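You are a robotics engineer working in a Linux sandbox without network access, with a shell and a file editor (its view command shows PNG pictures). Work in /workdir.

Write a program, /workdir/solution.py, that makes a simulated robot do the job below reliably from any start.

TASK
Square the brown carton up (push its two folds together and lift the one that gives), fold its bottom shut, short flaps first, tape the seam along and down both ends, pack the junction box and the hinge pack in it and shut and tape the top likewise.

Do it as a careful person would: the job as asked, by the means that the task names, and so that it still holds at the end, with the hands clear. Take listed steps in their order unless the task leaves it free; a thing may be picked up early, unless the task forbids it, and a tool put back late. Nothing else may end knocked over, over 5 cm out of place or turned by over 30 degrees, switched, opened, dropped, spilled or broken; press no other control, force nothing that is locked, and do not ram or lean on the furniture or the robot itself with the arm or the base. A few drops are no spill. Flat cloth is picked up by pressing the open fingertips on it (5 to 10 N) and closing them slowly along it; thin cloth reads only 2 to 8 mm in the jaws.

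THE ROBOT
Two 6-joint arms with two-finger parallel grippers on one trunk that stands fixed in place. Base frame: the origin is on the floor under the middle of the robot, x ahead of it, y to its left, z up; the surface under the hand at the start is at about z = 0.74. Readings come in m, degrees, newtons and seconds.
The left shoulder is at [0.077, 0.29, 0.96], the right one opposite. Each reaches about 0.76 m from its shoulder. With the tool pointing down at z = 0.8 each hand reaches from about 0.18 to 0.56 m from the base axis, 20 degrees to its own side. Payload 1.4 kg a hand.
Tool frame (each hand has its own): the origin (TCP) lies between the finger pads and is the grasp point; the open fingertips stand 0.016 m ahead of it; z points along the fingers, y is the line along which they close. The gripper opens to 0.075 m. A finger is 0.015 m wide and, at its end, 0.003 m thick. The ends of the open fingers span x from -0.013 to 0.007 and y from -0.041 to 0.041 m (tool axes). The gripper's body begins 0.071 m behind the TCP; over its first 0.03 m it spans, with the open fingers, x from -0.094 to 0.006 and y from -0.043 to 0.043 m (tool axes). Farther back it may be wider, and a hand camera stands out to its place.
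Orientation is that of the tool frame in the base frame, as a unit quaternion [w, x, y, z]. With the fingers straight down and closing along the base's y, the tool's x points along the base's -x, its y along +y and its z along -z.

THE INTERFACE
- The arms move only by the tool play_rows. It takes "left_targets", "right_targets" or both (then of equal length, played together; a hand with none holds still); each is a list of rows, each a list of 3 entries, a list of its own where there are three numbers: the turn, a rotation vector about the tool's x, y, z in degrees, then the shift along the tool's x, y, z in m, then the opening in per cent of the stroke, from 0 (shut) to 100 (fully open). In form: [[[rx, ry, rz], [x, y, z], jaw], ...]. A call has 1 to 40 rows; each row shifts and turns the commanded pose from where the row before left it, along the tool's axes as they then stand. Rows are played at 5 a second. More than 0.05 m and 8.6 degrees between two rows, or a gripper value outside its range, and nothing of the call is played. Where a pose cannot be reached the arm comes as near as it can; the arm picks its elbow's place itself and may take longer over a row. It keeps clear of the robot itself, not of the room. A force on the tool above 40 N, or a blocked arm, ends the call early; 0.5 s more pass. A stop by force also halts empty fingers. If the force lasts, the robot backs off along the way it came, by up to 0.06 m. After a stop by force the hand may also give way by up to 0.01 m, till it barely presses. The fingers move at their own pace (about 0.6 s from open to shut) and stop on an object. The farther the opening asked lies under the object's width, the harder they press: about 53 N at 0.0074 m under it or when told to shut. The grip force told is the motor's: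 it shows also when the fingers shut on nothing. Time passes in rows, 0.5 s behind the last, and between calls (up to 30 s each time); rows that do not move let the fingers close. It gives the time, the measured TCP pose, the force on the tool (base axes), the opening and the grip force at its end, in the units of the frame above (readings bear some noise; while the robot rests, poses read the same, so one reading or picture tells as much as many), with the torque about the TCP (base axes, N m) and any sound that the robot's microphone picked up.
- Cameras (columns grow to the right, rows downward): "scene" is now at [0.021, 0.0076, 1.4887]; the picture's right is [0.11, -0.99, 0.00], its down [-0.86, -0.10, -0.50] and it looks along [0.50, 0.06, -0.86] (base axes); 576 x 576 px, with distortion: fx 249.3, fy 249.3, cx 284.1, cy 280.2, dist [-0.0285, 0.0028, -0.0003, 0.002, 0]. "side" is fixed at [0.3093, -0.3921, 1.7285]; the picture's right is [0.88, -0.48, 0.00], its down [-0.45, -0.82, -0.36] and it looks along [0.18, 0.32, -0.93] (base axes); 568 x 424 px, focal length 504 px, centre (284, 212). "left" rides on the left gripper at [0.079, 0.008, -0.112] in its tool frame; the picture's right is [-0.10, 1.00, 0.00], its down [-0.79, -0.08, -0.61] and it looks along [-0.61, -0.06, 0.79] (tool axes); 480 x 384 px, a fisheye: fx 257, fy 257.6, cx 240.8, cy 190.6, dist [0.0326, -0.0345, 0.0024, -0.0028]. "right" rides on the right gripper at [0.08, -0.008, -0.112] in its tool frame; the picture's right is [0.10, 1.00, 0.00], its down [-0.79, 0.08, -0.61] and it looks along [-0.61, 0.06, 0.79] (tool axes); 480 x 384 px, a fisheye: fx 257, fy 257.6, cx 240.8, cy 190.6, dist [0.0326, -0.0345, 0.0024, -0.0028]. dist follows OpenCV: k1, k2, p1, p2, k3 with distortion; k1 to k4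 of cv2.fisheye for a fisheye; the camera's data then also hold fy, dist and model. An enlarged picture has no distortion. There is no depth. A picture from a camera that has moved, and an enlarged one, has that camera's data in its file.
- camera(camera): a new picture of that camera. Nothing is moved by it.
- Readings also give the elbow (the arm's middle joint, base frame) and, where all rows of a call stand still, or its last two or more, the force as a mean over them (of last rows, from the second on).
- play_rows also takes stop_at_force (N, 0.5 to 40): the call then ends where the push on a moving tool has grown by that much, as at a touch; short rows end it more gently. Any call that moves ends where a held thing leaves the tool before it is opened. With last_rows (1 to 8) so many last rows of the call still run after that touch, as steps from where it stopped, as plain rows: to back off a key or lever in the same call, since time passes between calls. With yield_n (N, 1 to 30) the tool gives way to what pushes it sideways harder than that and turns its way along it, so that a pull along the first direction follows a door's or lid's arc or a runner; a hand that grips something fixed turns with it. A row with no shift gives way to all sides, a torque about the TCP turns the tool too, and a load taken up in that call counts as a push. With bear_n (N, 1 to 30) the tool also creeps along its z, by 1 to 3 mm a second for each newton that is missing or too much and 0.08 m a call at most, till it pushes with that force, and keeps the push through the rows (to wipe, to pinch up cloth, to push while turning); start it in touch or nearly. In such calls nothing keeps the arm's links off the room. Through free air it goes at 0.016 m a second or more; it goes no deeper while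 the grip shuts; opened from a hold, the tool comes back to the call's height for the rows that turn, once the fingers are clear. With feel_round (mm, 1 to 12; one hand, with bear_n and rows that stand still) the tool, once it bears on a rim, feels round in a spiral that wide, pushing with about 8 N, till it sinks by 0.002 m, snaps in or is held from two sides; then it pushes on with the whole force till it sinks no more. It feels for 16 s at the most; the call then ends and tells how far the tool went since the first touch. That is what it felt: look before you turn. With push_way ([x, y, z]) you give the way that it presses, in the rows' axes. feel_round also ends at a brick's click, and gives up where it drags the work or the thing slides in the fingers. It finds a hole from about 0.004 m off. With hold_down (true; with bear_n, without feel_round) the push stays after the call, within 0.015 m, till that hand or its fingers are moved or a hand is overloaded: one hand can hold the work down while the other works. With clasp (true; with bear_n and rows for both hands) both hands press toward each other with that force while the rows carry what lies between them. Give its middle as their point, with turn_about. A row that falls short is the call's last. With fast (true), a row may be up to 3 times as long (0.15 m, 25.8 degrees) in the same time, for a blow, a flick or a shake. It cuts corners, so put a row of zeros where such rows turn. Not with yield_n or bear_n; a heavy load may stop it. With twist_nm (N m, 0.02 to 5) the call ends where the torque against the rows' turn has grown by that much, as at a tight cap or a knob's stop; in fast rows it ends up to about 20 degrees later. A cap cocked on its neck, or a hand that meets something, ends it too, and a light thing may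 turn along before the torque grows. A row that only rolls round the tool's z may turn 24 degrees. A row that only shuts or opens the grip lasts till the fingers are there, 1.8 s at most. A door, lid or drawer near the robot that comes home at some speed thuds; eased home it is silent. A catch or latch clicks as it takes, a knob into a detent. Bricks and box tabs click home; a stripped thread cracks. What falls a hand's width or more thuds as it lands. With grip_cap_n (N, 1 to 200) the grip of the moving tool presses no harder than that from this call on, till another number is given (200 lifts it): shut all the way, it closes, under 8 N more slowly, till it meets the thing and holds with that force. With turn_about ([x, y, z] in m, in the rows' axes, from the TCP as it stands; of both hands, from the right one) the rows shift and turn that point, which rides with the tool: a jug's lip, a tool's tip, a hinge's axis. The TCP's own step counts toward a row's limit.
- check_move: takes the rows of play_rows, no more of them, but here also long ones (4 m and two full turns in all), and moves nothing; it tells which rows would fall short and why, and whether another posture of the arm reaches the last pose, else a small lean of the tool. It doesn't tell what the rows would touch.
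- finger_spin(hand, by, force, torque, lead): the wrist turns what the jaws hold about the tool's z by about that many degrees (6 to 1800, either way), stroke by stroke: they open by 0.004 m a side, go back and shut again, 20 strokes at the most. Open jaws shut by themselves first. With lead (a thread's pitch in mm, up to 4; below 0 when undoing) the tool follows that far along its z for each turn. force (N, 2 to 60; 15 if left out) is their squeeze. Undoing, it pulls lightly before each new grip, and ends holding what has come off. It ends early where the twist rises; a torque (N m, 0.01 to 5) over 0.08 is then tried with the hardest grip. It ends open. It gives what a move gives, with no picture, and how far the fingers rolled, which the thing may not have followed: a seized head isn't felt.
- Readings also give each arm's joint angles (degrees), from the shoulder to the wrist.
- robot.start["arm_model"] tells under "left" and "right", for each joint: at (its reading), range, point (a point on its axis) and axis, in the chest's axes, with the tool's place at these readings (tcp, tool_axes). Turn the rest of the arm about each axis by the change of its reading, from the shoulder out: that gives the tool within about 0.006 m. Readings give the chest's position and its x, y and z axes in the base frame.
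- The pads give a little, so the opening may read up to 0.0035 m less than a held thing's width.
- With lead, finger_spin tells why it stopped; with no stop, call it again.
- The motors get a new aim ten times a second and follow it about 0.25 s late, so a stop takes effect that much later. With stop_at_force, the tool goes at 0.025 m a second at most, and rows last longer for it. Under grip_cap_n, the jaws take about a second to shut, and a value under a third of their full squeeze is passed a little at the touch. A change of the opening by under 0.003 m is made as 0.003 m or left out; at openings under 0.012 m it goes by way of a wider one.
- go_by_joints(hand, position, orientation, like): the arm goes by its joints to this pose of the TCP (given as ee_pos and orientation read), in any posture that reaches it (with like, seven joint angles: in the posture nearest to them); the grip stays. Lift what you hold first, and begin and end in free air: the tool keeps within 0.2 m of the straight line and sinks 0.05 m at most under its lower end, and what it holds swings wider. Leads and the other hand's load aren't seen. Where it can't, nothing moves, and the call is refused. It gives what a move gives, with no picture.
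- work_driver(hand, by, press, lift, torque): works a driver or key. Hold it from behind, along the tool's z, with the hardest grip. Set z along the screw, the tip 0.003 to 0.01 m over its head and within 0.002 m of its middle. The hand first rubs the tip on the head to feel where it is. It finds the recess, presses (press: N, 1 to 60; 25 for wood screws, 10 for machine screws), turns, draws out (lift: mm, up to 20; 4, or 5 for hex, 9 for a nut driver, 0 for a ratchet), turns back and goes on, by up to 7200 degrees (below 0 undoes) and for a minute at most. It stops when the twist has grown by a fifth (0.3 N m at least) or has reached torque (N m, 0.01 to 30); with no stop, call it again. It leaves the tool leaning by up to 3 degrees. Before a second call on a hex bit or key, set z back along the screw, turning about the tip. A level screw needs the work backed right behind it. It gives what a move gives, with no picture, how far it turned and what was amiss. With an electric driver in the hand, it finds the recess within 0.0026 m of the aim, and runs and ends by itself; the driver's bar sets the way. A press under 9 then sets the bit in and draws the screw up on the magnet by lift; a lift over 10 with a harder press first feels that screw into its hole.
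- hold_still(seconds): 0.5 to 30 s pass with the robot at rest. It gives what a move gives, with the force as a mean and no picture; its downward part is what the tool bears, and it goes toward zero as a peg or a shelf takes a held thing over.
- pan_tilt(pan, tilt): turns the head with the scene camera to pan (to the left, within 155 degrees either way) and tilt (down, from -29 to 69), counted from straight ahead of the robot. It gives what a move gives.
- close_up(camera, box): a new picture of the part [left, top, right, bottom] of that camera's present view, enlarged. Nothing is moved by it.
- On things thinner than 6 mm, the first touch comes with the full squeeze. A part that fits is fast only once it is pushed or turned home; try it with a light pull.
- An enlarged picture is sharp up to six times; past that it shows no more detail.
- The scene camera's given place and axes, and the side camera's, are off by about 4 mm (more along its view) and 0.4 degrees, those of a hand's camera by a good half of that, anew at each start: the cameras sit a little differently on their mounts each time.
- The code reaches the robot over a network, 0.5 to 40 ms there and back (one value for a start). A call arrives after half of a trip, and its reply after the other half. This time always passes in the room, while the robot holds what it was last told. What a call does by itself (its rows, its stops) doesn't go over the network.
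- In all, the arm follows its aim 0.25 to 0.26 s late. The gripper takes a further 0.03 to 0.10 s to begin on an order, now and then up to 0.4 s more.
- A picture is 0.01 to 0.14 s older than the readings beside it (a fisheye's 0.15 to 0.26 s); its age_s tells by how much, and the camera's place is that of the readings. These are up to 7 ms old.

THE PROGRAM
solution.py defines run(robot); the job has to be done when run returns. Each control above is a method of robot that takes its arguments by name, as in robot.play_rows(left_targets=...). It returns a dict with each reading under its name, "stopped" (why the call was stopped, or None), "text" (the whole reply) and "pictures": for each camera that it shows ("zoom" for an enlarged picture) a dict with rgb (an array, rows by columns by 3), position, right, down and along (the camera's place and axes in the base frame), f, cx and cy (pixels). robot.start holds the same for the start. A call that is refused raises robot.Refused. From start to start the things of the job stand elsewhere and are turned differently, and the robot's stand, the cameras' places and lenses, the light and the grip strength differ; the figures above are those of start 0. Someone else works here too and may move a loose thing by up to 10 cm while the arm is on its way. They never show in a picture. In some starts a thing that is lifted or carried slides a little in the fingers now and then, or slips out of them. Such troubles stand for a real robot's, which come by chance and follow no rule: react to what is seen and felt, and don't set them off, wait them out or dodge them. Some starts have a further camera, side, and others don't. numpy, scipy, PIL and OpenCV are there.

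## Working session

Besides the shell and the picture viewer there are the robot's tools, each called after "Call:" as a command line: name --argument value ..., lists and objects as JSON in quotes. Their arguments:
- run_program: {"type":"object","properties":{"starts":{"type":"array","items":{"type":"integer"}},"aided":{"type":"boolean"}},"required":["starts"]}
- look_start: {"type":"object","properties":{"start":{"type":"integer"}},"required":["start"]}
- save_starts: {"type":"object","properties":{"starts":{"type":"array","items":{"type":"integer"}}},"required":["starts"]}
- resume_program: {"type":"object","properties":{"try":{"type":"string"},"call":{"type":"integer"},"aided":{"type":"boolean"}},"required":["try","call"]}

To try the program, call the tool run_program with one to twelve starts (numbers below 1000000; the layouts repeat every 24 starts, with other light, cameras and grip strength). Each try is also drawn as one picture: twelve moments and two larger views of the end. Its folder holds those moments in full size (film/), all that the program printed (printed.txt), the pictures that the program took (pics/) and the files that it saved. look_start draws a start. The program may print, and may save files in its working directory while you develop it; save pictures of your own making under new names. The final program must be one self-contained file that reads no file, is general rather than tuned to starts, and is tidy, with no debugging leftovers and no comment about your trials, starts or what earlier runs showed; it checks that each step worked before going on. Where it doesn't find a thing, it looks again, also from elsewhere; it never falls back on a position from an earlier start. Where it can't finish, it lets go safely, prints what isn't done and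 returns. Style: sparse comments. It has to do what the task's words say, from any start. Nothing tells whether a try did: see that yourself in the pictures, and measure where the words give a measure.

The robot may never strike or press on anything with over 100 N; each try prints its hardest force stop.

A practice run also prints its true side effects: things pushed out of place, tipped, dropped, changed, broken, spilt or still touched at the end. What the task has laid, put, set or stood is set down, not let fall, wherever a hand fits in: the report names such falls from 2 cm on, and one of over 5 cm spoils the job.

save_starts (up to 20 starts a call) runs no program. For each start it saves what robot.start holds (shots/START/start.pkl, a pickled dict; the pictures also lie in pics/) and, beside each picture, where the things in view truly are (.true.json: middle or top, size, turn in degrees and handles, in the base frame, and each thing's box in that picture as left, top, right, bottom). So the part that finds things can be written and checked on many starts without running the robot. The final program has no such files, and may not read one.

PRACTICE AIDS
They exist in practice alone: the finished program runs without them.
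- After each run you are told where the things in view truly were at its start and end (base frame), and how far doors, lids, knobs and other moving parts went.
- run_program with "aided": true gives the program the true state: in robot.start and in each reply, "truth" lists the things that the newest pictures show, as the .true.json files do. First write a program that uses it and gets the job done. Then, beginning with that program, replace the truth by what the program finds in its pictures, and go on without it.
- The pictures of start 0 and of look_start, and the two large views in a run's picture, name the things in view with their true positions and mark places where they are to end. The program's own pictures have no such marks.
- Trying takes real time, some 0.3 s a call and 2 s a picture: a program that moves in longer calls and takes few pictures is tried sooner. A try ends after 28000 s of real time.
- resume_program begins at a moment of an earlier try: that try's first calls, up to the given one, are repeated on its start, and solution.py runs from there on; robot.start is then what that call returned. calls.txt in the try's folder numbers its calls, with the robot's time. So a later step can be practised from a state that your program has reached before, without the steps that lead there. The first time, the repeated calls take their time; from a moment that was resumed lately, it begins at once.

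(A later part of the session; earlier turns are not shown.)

```bash
cd /workdir && wc -l src/*.py && cat exp/e59.py && cat src/tape.py src/work.py src/dev.py
```

```text
  122 src/bot.py
   30 src/box.py
  237 src/dev.py
  225 src/eye.py
  117 src/goods.py
  179 src/job.py
  149 src/kin.py
   79 src/move.py
  105 src/plan.py
  181 src/shut.py
  166 src/square.py
  121 src/tape.py
  164 src/turn.py
   31 src/work.py
 1906 total

def run(robot):
    b,j=begin(robot)
    try:
        for name,step in j.steps():
            step(); print("DONE",name,b.robot.n,round(b.last["clock"]))
        j.stand_back(); j.see()
    except Halt as e: print('HALT',e); j.recover(); j.see()
    finally:
        robot.pan_tilt(pan=120,tilt=0)


NOSE, ROLLER, GUN_MIDDLE = vec(0.246, 0, -0.029), vec(0.2345, -0.0335, 0), vec(0.11, 0.015, 0)
FLEX = 0.09


def reared(t):
    return pose(NOSE, rot(Y, 52 * t)) @ pose(-NOSE)


class Taper(Closer):
    """Works the tape gun."""

    H = None

    def gun_way(self, G, grip):
        """The hand's poses as the gun, loosely held, is stood up on its nose."""
        yaw = heading(G[:3, 0])
        first = max(range(0, 45, 5), key=lambda lean: min(ik("right", pose(at(G, grip + Z * h), down(yaw, lean)))[1] for h in (0, 0.08)) - lean / 4)
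        return [pose(at(G @ reared(t), grip), down(yaw, first + (75 - first) * t)) for t in np.linspace(0, 1, 18)]

    def take_gun(self):
        bot = self.bot
        self.travel(self.around(*self.carton), right=PARK["right"])
        G = self.gun()
        way = self.gun_way(G, vec(-0.003, 0, -0.003)); print("gun", ik("right", np.array(way))[1].min().round())
        self.travel(self.around(*self.carton), dict(right=80), right=shifted(way[0], Z * 0.07))
        bot.go("right", way[0], speed=0.06)
        bot.grip("right", 0, grip_cap_n=6); st("handle", "right")
        if not 0.015 < bot.opening("right") < 0.032:
            raise Stopped("the handle is not in the hand")
        bot.load["right"] = 2.2, ORIGIN
        bot.play(right=way, rest=2)
        bot.grip("right", 0, grip_cap_n=200)
        self.H = inv(way[-1]) @ G @ reared(1)
        bot.load["right"] = 3.3, at(self.H, GUN_MIDDLE)
        bot.cargo["right"] = at(self.H, [p + corner * half for p, half in GUN_PARTS[1:] for corner in CUBE])
        bot.go("right", shifted(way[-1], Z * 0.12)); gst(bot, "lifted")

    def lay_gun(self):
        bot, G = self.bot, self.gun_place
        way = self.gun_way(G, inv(self.H)[:3, 3] * (1, 0, 1))
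        T = G @ reared(1) @ inv(self.H)
        self.travel(self.around(*self.carton, but="gun"), right=shifted(T, Z * 0.12))
        bot.go("right", shifted(T, Z * 0.03))
        bot.go("right", T, speed=0.03, rest=1); gst(bot, "nose")
        self.H, self.G, bot.load["right"], bot.cargo["right"] = None, G, (1.0, ORIGIN), np.zeros((0, 3))
        bot.grip("right", 0, grip_cap_n=6)
        bot.play(right=bot.line("right", way[-1]) + way[::-1], rest=1); gst(bot, "laid")
        bot.load["right"] = 0.0, TIP
        bot.grip("right", 70, grip_cap_n=200)
        bot.go("right", shifted(way[0], Z * 0.08))

    def tape(self, K):
        """Draws tape from the seam's middle to its right end and down that end."""
        bot, U, fix = self.bot, K[:3, 0], np.zeros(3)
        R = rot(Z, heading(-U) - 5) @ rot(Y, 35) @ rot(X, 90)
        place = lambda u, h: tip(at(K, (u, HEIGHT + h, 0)) + fix, R, ROLLER) @ inv(self.H)

        def lead(u, h, way=ORIGIN, force=0.0, left=None):
            roller = at(self.H, ROLLER)
            T = pressing("right", place(u, h), way * force, roller)
            bot.play(left=left, right=bot.line("right", T, speed=0.06))
            error = at(K, (u, HEIGHT + h, 0)) - at(bot.hand("right") + FLEX * (place(u, h) - T), roller)
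            fix[:] = np.clip(fix + 0.45 * (error - way * (error @ way)), -0.04, 0.04); gs(bot, error @ K[:3, :3] * -1000)
            return -error[2]

        self.travel(self.around(*self.carton, but="gun"), right=place(0.12, 0.07))
        bot.go("right", place(-0.015, 0.04), rest=1); gst(bot, "over")
        gh(self)
        lead(-0.015, 0.018)
        lead(-0.015, 0.012, -Z, 3)
        K = shifted(K, Z * np.median([lead(u, 0.012, -Z, 7) for u in np.linspace(-0.015, 0.095, 9)]))
        lead(0.098, 0.012, -Z)
        lead(0.126, 0.012, left=bot.line("left", pressing("left", self.lid_hold(K, 0, u=-0.025), -Z * 19)))
        rips = bot.rips
        for _ in range(3):
            lead(0.126, -0.024)
            lead(0.12, -0.024)
            steps = [(-0.024, force) for force in (0, 1.5, 3, 4.5)] + [(-depth, 5) for depth in (0.018, 0.012, 0.01, 0.02, 0.03, 0.04, 0.048, 0.055)]
            if all(h + lead(0.116, h, -U, force) < -0.001 for h, force in steps) and bot.rips > rips + 1:
                break
            bot.go("right", place(0.13, -0.02), place(0.126, 0.012))
        lead(0.116, -0.056, -U)
        bot.go("right", place(0.135, -0.05), place(0.135, 0.07)); print("tab", bot.rips - rips)
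        return bot.rips > rips + 1

    def recover(self):
        if self.H is not None and self.bot.opening("right") > 0.012:
            with suppress(Stopped):
                self.bot.go("right", shifted(self.bot.hand("right"), Z * 0.06))
                self.lay_gun()
        self.H = None
        super().recover()

    def taped(self, start, end):
        """The share of this stretch of the seam on which tape shows."""
        K = self.carton[0]
        cam = self.look(K[:3, 3], 0.36)
        strip = np.array([[(u, HEIGHT, v) for u in np.linspace(start, end, 40)] for v in (-0.007, 0.007)])
        share = sample(cam, at(K, strip), cam["tape"])[0].mean(); print("taped", round(share, 2))
        return share

    def tape_half(self):
        for _ in tries(4, "the tape does not take"):
            self.shut()
            done = False
            with self.guarded():
                self.take_gun()
                done = self.tape(self.see()[0])
                self.lay_gun()
                self.lift_off()
            self.see()
            if self.taped(0.005, 0.095) > 0.8 and done:
                return

    def seal(self):
        self.turn_to(self.site, -107, 1.5)
        self.tape_half()
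        self.turn(self.spot, 180)
        self.tape_half()


class Work(Taper):
    """The steps of the job."""

    def choose_spot(self, gap):
        """Where the carton is to stand: in good reach of both hands, with room to turn it and to lay it down to the right."""
        spots = grid(self.z)[200:440:4, 480:880:8].reshape(-1, 3)
        lacks = (0.11 - at(inv(self.bench), spots)[:, 0], gap - distance(spots, [self.leaflet]), 0.115 - distance(spots - Y * 0.14, self.fixtures()[1:]))
        return spots[np.argmin(np.linalg.norm((spots[:, :2] - (0.475, -0.04)) / (0.03, 0.06), axis=1) + (np.maximum(lacks, 0) ** 2).sum(0) / 0.012 ** 2)]

    def prepare(self):
        self.survey()
        self.spot, self.site = self.choose_spot(0.19), self.choose_spot(0.155); print("spot", self.spot, self.site)

    def shut_bottom(self):
        self.stand(self.site + X * 0.01, (-106, -98))
        self.seal()

    def turn_over(self):
        self.lay_down()
        self.stand(self.site, (-55, -45, -35))

    def fill(self):
        self.pack("hinge pack", -1)
        self.pack("junction box", 1)
        self.drag = 2.0

    def steps(self):
        return [("find the things", self.prepare), ("square the carton", self.square), ("shut and tape the bottom", self.shut_bottom),
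                ("turn the carton over", self.turn_over), ("pack the goods", self.fill), ("shut and tape the top", self.seal)]


import copy, pickle, time, os, json
np.set_printoptions(precision=4, suppress=True, linewidth=200)


class Counter:
    def __init__(self, robot, n):
        self._r, self.n, self.start, self.Refused = robot, n, robot.start, robot.Refused

    def __getattr__(self, name):
        f = getattr(self._r, name)
        def call(**k):
            self.n += 1
            if self.n > globals().get("CAP", 1300): raise RuntimeError("cap")
            return f(**k)
        return call


class Dev(Bot):
    job = None

    def __init__(self, robot):
        st = globals().get("RESUME")
        Bot.__init__(self, Counter(robot, st["n"] if st else 0))
        self.log, self.truth, self.cams = [], {}, {}
        if st:
            self.cmd = {s: np.array(v) for s, v in st["cmd"].items()}
            self.sent = {s: np.array(v) for s, v in st["sent"].items()}
            self.drag = {s: np.array(v) for s, v in st["drag"].items()}
            self.jaw = st["jaw"]
            self.truth = st["truth"]
            self.errors, self.load = {s: np.r_[v, np.zeros(12)][:18] for s, v in st["offset"].items()}, st["load"]
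        self.note(robot.start); SLIP.update({s: a[:6] for s, a in self.errors.items()})

    def note(self, r):
        self.fresh = set()
        for t in r.get("truth", []) or []:
            n = t["name"].replace("brown carton ", "")
            self.truth[n] = t
            self.fresh.add(n)

    def after(self):
        self.note(self.last)
        self.log.append(dict(n=self.robot.n, offset=dict(self.errors), load=dict(self.load), job=copy.deepcopy({k: v for k, v in vars(self.job).items() if k not in ("bot", "robot", "top")}) if self.job else None, cmd={s: T.tolist() for s, T in self.cmd.items()}, sent={s: T.tolist() for s, T in self.sent.items()}, drag={s: T.tolist() for s, T in self.drag.items()}, jaw=dict(self.jaw), truth=dict(self.truth), fresh=list(self.fresh),
                             r={k: v for k, v in self.last.items() if k not in ("pictures", "truth")}))
        pickle.dump(self.log, open("log.pkl", "wb"))
        extra = [l for l in self.last["text"].split("\n") if not re.match(r"(left|right)[_ ](ee_pos|orientation|force|mean force|torque|opening|finger_force|joint|elbow)|chest|head|clock|stopped in|stops so far", l)]
        if extra:
            print(*[e.replace("heard: ", "*") for e in extra], end=" ")

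    def show(self, tag, *sides):
        print(f"[{self.robot.n}] {tag}", end="")
        for s in sides:
            M, C = self.hand(s), self.cmd[s]
            print(f" {s[0].upper()}: p", M[:3, 3].round(3), "dp", ((M[:3, 3] - C[:3, 3]) * 1000).round(0).astype(int),
                  "F", self.force(s).round(0).astype(int), "op", round(self.opening(s) * 1000, 1), end="")
        print()

    def carton(self):
        T = self.truth
        f = lambda n: (("%d" if n in self.fresh else "(%d)") % T[n]["now"]) if n in T else "?"
        c = T.get("inside", {})
        print("     walls", f("left wall"), f("right wall"), f("back wall"), "| bot LRFB", *[f(s + " bottom flap") for s in ("left", "right", "front", "back")],
              "| top", *[f(s + " top flap") for s in ("left", "right", "front", "back")], "|", c.get("top"), c.get("yaw"),
              *([T["brown carton"]["centre"], T["brown carton"]["tilt"]] if "brown carton" in self.fresh else []))

    def zoom(self, cam, P, size):
        if cam not in self.cams or cam in SIDES:
            self.cams[cam] = {k: v for k, v in self.robot.camera(camera=cam)["pictures"][cam].items()}
        c = self.cams[cam]
        u = project(c, P)
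        h = size / 2 * c["f"] / ((np.asarray(P) - c["position"]) @ c["along"])
        H, W = c["rgb"].shape[:2]
        box = [max(0, u[0] - h), max(0, u[1] - h), min(W, u[0] + h), min(H, u[1] + h)]
        try:
            r = self.robot.close_up(camera=cam, box=[int(round(v)) for v in box])
        except self.robot.Refused as e:
            print("zoom refused", e); return
        self.note(r)
        r["pictures"]["zoom"]["rgb"]
        return r["pictures"]["zoom"]

    def head(self, P):
        d = np.asarray(P) - vec(0, 0, 1.5)
        self.last = self.robot.pan_tilt(pan=float(np.degrees(np.arctan2(d[1], d[0]))), tilt=float(min(68, np.degrees(np.arctan2(-d[2], np.hypot(*d[:2]))))))
        self.cams.pop("scene", None)
        self.after()


def quiet(fn):
    """Sends the prints to out.txt."""
    def run(robot):
        import contextlib, traceback
        with open("out.txt", "w") as f, contextlib.redirect_stdout(f):
            try:
                fn(robot)
            except Exception:
                traceback.print_exc(file=f)
    return run


def flat(b):
    c=b.truth["inside"]; z=b.truth["junction box"]["foot_top_z"][0]
    return pose([c["top"][0],c["top"][1],z],rot(Z,c["yaw"]))@pose([0,0.0397,0]), c["yaw"]


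def gunframe(b):
    g = b.truth["red tape gun"]
    return pose(g["handles"][0], rot(Z, g["yaw"]))


def guntruth(b):
    g = b.truth["red tape gun"]; h = vec(*g["handles"][0]); d = vec(*g["centre"]) - h
    R0 = b.read("right")[:3, :3] @ (b.job.H[:3, :3] if b.job.H is not None else np.array([[0, 0, -1], [0, 1, 0], [1, 0, 0.0]]))
    def err(w):
        R = expm(w) @ R0
        return np.r_[(R @ vec(0.0933, 0.0173, 0) - d) * 10, R[2, 2] - np.cos(np.radians(g["tilt"])), w * 0.02]
    return pose(h, expm(least_squares(err, np.zeros(3)).x) @ R0)


WALLS = ("front", "right", "back", "left")


def cartontruth(b):
    T = b.truth
    th = [T[n]["now"] if n != "back wall" else 180 - T[n]["now"] for n in ("left wall", "right wall", "back wall") if n in b.fresh] or [getattr(b, "th", 2 if "left wall" not in T else T["left wall"]["now"])]
    b.th = th = th[0]
    names = ["brown carton"] + [w + " wall" for w in WALLS[1:]] + [w + e for e in (" bottom flap", " top flap") for w in WALLS]
    flaps = vec(*[T[n]["now"] if n in T else 0 for n in names[4:]])
    A, B = [], []
    for n, (P, half) in zip(names, boards(th, flaps)):
        if n in b.fresh:
            A.append(P[:3, 3]); B.append(T[n]["centre"])
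            if "pivot" in T[n] and "flap" in n:
                A.append(at(P, Y * FLAP / 2 * (1 if "bottom" in n else -1))); B.append(T[n]["pivot"])
    if "inside" in b.fresh:
        A.append(vec(-arc(SHORT / 2, th)[0], -0.0397, 0)); B.append(T["inside"]["top"])
    c = T.get("brown carton") or T["inside"]
    K = T.get("K")
    if K is None:
        K = pose(T["inside"]["top"], rot(Z, c["yaw"])) @ pose(Y * 0.0397)
    if len(A) > 1:
        A, B = np.array(A), np.array(B)
        K = nudged(K, least_squares(lambda d: np.r_[(at(nudged(K, d), A) - B).ravel(), d * 0.002], np.zeros(6)).x)
    T["K"] = K
    return K, th, flaps


class Aided(Work):
    flipped, hybrid = False, True

    def zoom(self, point, size):
        close = self.robot.close_up
        def spy(**k):
            r = close(**k); self.bot.note(r); return r
        self.robot.close_up = spy
        try: return Work.zoom(self, point, size)
        finally: del self.robot.close_up

    def look(self, point, size):
        global CAM
        CAM = Work.look(self, point, size)
        return CAM

    def see(self, *beliefs):
        beliefs = beliefs or [self.carton]
        K, a, f = Work.see(self, *beliefs)
        if not self.bot.truth:
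            print(f"[{self.robot.n}] see", K[:2, 3].round(3), round(heading(K[:3, 0])), round(a), f[4:].round()); return K, a, f
        T, th, g = self.truly()
        pickle.dump(dict(cam={k: v for k, v in CAM.items() if k not in ("shade", *TINTS)}, wood=self.wood, leaflet=self.leaflet, z=self.z, beliefs=beliefs, truth=(T, th, g), fresh=self.bot.fresh), open(f"see{self.robot.n:03}.pkl", "wb"))
        print(re.sub(" +", " ", f"[{self.robot.n}] see {K[:2, 3].round(3)} {heading(K[:3, 0]):.0f} err {((K - T)[:3, 3] * 1000).round().astype(int)} {np.degrees(logm(K[:3, :3] @ T[:3, :3].T)).round().astype(int)} a {a:.0f}/{th:.0f} f {f[4:].round().astype(int)}/{g[4:].round().astype(int)}"))
        if self.hybrid:
            self.carton = K, a, g
        return self.carton

    def truly(self):
        K, a, f = cartontruth(self.bot)
        alike = [(K, a, f), (K @ pose(R=rot(Z, 180)), 180 - a, f[[4, 7, 6, 5, 0, 3, 2, 1]])]
        alike += [(K @ pose((0, 0, arc(SHORT, a)[1] - SHORT), rot(Y, 180)), a, f[[2, 3, 0, 1, 6, 7, 4, 5]]) for K, a, f in alike]
        return max(alike, key=lambda c: (c[0][:3, :3] * self.carton[0][:3, :3]).sum())


def begin(robot):
    b = Dev(robot)
    j = Aided(b)
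    b.job = j
    if "RESUME" in globals():
        vars(j).update(RESUME["job"])
    def st(tag, *sides):
        if not b.truth: return print(f"[{b.robot.n}] {tag}", *[f"{b.opening(h) * 1000:.1f}" for h in sides])
        K, th, f = cartontruth(b)
        I = lambda v: ",".join(str(int(round(x))) for x in np.ravel(v))
        now = np.r_[K[:3, 3] * 1000, Rotation.from_matrix(K[:3, :3]).as_euler('ZYX', True), th]
        s = f"{b.robot.n} {tag}"
        if abs(now - getattr(b, "k0", 999)).max() > 2.5: s += f" K{I(now[:3])} ypr{I(now[3:6])} a{I(th)}"; b.k0 = now
        if abs(f - getattr(b, "f0", 999)).max() > 2.5: s += " f" + I(f); b.f0 = f
        for h in sides:
            s += f" {h[0].upper()}{I(at(inv(K) @ b.hand(h), TIP) * 1000)} F{I(b.force(h))} o{b.opening(h) * 1000:.0f}"
        print(s)
    def snap(size=0.45, cam="side", P=None):
        b.zoom(cam if cam != "side" or "side" in robot.start["pictures"] else "scene", cartontruth(b)[0][:3, 3] if P is None else P, size)
    def gh(j):
        if not b.truth: return
        cams = [j.look(at(b.hand("right") @ j.H, GUN_MIDDLE), 0.45), j.glance("right")]
        D = inv(b.hand("right") @ j.H) @ guntruth(b)
        pickle.dump(dict(cams=[{k: v for k, v in c.items() if k not in ("shade", *TINTS)} for c in cams], woods=[j.wood, j.eyes["right"][1]], hand=b.hand("right"), H=j.H, G=guntruth(b), K=j.carton, T=j.truly()), open(f"gun{b.robot.n:04}.pkl", "wb"))
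        print("inhand", ((at(D, ROLLER) - ROLLER) * 1000).round(), np.degrees(logm(D[:3, :3])).round())
    def gt(name, s=None, pad=None):
        if name not in b.truth: return
        t = b.truth[name]; I = lambda v: ",".join(str(int(round(x))) for x in np.ravel(v))
        print(b.robot.n, name, I(vec(*t["centre"]) * 1000) if s else I(at(inv(j.truly()[0]), t["centre"]) * 1000), t["yaw"], t["tilt"], *(["pad", I((at(b.hand(s), pad) - t["centre"]) * 1000), "F", I(b.force(s))] if s else []), "" if name in b.fresh else "stale")
    globals().update(st=st, snap=snap, gt=gt, gh=gh)
    return b, j
GROL = vec(0.2345, -0.0335, 0)


def GR(h, a):
    x = vec(np.cos(np.radians(a)), 0, -np.sin(np.radians(a))); y = vec(-x[2], 0, x[0])
    return rot(Z, h) @ np.column_stack([x, y, np.cross(x, y)])


def gst(b, tag):
    if not b.truth: return print(b.robot.n, tag)
    G = guntruth(b); K, th, f = cartontruth(b)
    K = b.job.truly()[0]; I = lambda v: " ".join(str(int(round(x))) for x in np.ravel(v))
    print(b.robot.n, tag, "K", I(K[:2, 3] * 1000), I(heading(K[:3, 0])), "roller", I((at(inv(K) @ G, GROL) - Y * HEIGHT) * 1000), "hat", I([np.degrees(np.arctan2(G[0, 2], -G[1, 2])), np.degrees(np.arctan2(-G[2, 0], G[2, 1])), b.truth["red tape gun"]["tilt"]]), "F", I(b.force("right")),
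          "" if "red tape gun" in b.fresh else "STALE")



def gs(b, e):
    if not b.truth: return
    G = guntruth(b); K = b.job.truly()[0]; I = lambda v: " ".join(str(int(round(x))) for x in np.ravel(v))
    print("(" + I((at(inv(K) @ G, GROL) - Y * HEIGHT) * 1000), "|", I(e) + ")", end="")
```

```bash
cd /workdir && cat src/bot.py src/move.py
```

```text
SIDES = ("left", "right")


def friction(q):
    weight = 0.92 * np.sin(q[1]) + 0.58 * np.cos(q[1] + q[2] - FORE_BEND) + 0.15 * np.cos(q[1:4].sum())
    return np.radians([0.28, 0.21 + abs(weight), 0.85, 1.0, 0.8, 0.8])


class Halt(Exception):
    """The job cannot go on."""


class Stopped(Halt):
    """A move was cut short."""


class Bot:
    def __init__(self, robot):
        self.robot = robot
        self.last = robot.start
        self.errors = {s: np.zeros(18) for s in SIDES}
        self.cmd = {s: self.hand(s) for s in SIDES}
        self.sent = {s: self.read(s) for s in SIDES}
        self.drag = {s: np.zeros(6) for s in SIDES}
        self.jaw = {s: 100.0 for s in SIDES}
        self.load = {s: (0.0, TIP) for s in SIDES}
        self.cargo = {s: np.zeros((0, 3)) for s in SIDES}
        self.rips = 0

    def read(self, side):
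        w, x, y, z = self.last[side + "_orientation"]
        return pose(self.last[side + "_ee_pos"], Rotation.from_quat([x, y, z, w]).as_matrix())

    def hand(self, side):
        return truer(side, ik(side, self.read(side))[0], self.errors[side])

    def opening(self, side):
        return self.last[side + "_opening"]

    def force(self, side):
        return vec(*self.last.get(side + "_mean force", self.last[side + "_force"]))

    def line(self, side, *goals, speed=0.12, spin=35, start=None):
        path, A = [], self.cmd[side] if start is None else start
        for B in goals:
            n = int(np.ceil(max(np.linalg.norm(B[:3, 3] - A[:3, 3]) / (0.2 * speed),
                                np.degrees(np.linalg.norm(logm(A[:3, :3].T @ B[:3, :3]))) / (0.2 * spin), 1)))
            path += [blend(A, B, (i + 1) / n) for i in range(n)]
            A = B
        return path

    def swing(self, side, B, start=None):
        A = self.cmd[side] if start is None else start
        ends = ik(side, A)[0], ik(side, B)[0]
        path = np.array([fk(side, q) for q in np.linspace(*ends, 9)])
        steps = np.diff(path, axis=0)
        n = int(8 * max(np.linalg.norm(steps[:, :3, 3], axis=1).max() / 0.04, np.linalg.norm(steps[:, :3, :3], axis=(1, 2)).max() / 0.18))
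        return [fk(side, q) for q in np.linspace(*ends, n + 2)[1:-1]] + [B]

    def play(self, left=None, right=None, jaws=None, rest=0, **options):
        """Follows the paths, leading each joint by its friction."""
        paths = {s: list(p) for s, p in zip(SIDES, (left, right)) if p is not None}
        for s, value in (jaws or {}).items():
            self.jaw[s] = float(value)
            paths.setdefault(s, [self.cmd[s]])
        state = {s: (self.cmd[s], self.sent[s], self.drag[s]) for s in paths}
        rows = []
        for i in range(max(map(len, paths.values())) + rest):
            new, parts = {}, 1
            for s, (aim, sent, drag) in state.items():
                T = paths[s][min(i, len(paths[s]) - 1)]
                q, margin = joints(s, T, self.errors[s])
                if margin < 0 and i == len(paths[s]) - 1:
                    print("!! limit", s, round(margin, 1), np.degrees(q).round(0))
                    if margin < -10: raise Stopped("out of reach")
                drag = np.clip(drag + (q - joints(s, aim, self.errors[s])[0]) / 0.003, -1, 1)
                sag = levers(s, q, self.load[s][1])[:, 2] * self.load[s][0] / STIFF
                new[s] = T, fk(s, np.clip(q + sag + friction(q) * drag, LOW + 0.01, HIGH - 0.01)), drag
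                D = inv(sent) @ new[s][1]
                parts = max(parts, int(np.linalg.norm(D[:3, 3]) / 0.049) + 1, int(np.linalg.norm(logm(D[:3, :3])) / 0.148) + 1)
            rows += [{s: (blend(state[s][0], new[s][0], k / parts), blend(state[s][1], new[s][1], k / parts), new[s][2]) for s in paths}
                     for k in range(1, parts + 1)]
            state = new
        for first in range(0, len(rows), 40):
            chunk, args = rows[first:first + 40], {}
            for s in paths:
                sent = [self.sent[s]] + [row[s][1] for row in chunk]
                steps = [inv(P) @ Q for P, Q in zip(sent, sent[1:])]
                args[s + "_targets"] = [[np.degrees(logm(D[:3, :3])).tolist(), D[:3, 3].tolist(), self.jaw[s]] for D in steps]
            self.last = self.robot.play_rows(**args, **options)
            why = self.last["stopped"] or next((v for k, v in self.last.items() if "out of reach" in k), "")
            self.rips += len(re.findall(r"\brip", self.last["text"]))
            for s in paths:
                self.cmd[s], self.sent[s], self.drag[s] = chunk[-1][s]
            self.after()
            if why:
                print("!! stopped", why[:90])
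                for s in SIDES:
                    self.reaim(s)
                raise Stopped(why)

    def reaim(self, side):
        """A stop leaves the arm's aim unknown; this makes it the measured pose."""
        self.cmd[side], self.sent[side], self.drag[side] = self.hand(side), self.read(side), np.zeros(6)
        position, orientation, like = (list(map(float, self.last[side + key])) for key in ("_ee_pos", "_orientation", "_joint angles"))
        with suppress(self.robot.Refused):
            self.last = self.robot.go_by_joints(hand=side, position=position, orientation=orientation, like=like); self.after()

    def after(self):
        pass

    def go(self, side, *goals, jaw=None, speed=0.12, spin=35, **options):
        self.play(**{side: self.line(side, *goals, speed=speed, spin=spin)}, jaws=None if jaw is None else {side: jaw}, **options)

    def grip(self, side, jaw, **options):
        self.play(jaws={side: jaw}, rest=2, **options)

    def settle(self, rounds=2, **goals):
        for _ in range(rounds):
            self.play(**{s: self.line(s, shifted(self.cmd[s], at(T, TIP) - at(self.hand(s), TIP))) for s, T in goals.items()}, rest=1)


ORIGIN = np.zeros(3)
REST = {s: pose((0.36, k * 0.27 - 0.05, 1.03), down(-k * 15, 35)) for s, k in SIGN.items()}
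GUN_PARTS = (ORIGIN, (0.064, 0.013, 0.016)), ((0.126, 0.027, 0), (0.055, 0.055, 0.029)), ((0.21, -0.022, 0), (0.038, 0.025, 0.029))
TRUNK = pose(Z * 0.7), vec(0.155, 0.33, 0.22)


def tries(count, trouble):
    """Counts the tries at a step and halts the job when they are used up."""
    yield from range(count)
    raise Halt(trouble)


class Mover(Job):
    """Moves the hands clear of what is known to stand on the bench."""

    def fixtures(self):
        return [self.leaflet] + [(self.G @ pose(p), vec(*half)) for p, half in GUN_PARTS]

    def around(self, *carton, but=None):
        solids = [(pose((0.5, 0, self.z - 0.1)), vec(1, 1, 0.1)), TRUNK, *self.fixtures()[:1 if but == "gun" else None]]
        solids += [solid for name, solid in self.things.items() if name != but]
        if carton:
            K, angle, flaps = carton
            solids += [(K @ P, half) for n, (P, half) in enumerate(boards(angle, flaps)) if n - 4 != but]
        return solids

    def route(self, side, B, solids):
        bot = self.bot
        A, opening = bot.cmd[side], max(bot.opening(side), bot.jaw[side] * 0.00075)
        best = -np.inf, None
        clear = lambda T, up, back: shifted(T @ pose(-Z * back), Z * up)
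        ways = [[]] + [[clear(T, up, back) for T in ends] for up, back in ((0, 0.05), (0.06, 0), (0.06, 0.05), (0.13, 0)) for ends in ((A,), (B,), (A, B))]
        ways += [[*way[:1], REST[side], *way[1:]] for way in ways[::3]]
        for way in ways:
            path = [A]
            for T in way + [B]:
                path += bot.swing(side, T, path[-1])
            ramp = np.arange(len(path)) * 0.25
            loss = 0.0
            for weight, score in ((1, clearance(side, np.array(path), solids, opening, bot.cargo[side]) / 0.025), (0.3, ik(side, np.array(path))[1] / 8)):
                loss += weight * (np.minimum(np.minimum(score[0] + ramp / 3, score[-1] + ramp[::-1] / 3), 1) - score).max()
            if -loss > best[0]:
                best = -loss, path[1:]
            if loss < 0.1:
                break
        if best[0] < -0.4: print("!! route", side, best[0])
        return best[1]

    def travel(self, solids, jaws=None, **goals):
        self.bot.play(**{s: self.route(s, T, solids) for s, T in goals.items()}, jaws=jaws, rest=1)

    def stand_back(self):
        self.travel(self.around(*self.carton), **PARK)

    def rest(self):
        self.travel(self.around(*self.carton), **REST)

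    def recover(self):
        """Lets go of the card and draws both hands back."""
        bot = self.bot
        for s in SIDES:
            with suppress(Stopped):
                bot.load[s], bot.cargo[s] = (0.0, TIP), np.zeros((0, 3))
                bot.go(s, bot.hand(s))
                if not bot.jaw[s] and bot.opening(s) > 0.001:
                    bot.grip(s, min(100, bot.opening(s) / 0.00075 + 25))
                bot.go(s, shifted(bot.hand(s) @ pose(-Z * 0.025), Z * 0.035), speed=0.06)
        with suppress(Stopped):
            self.rest()

    @contextmanager
    def guarded(self):
        try:
            yield
        except Stopped as why:
            print("!! recover", str(why)[:30])
            self.recover()
```

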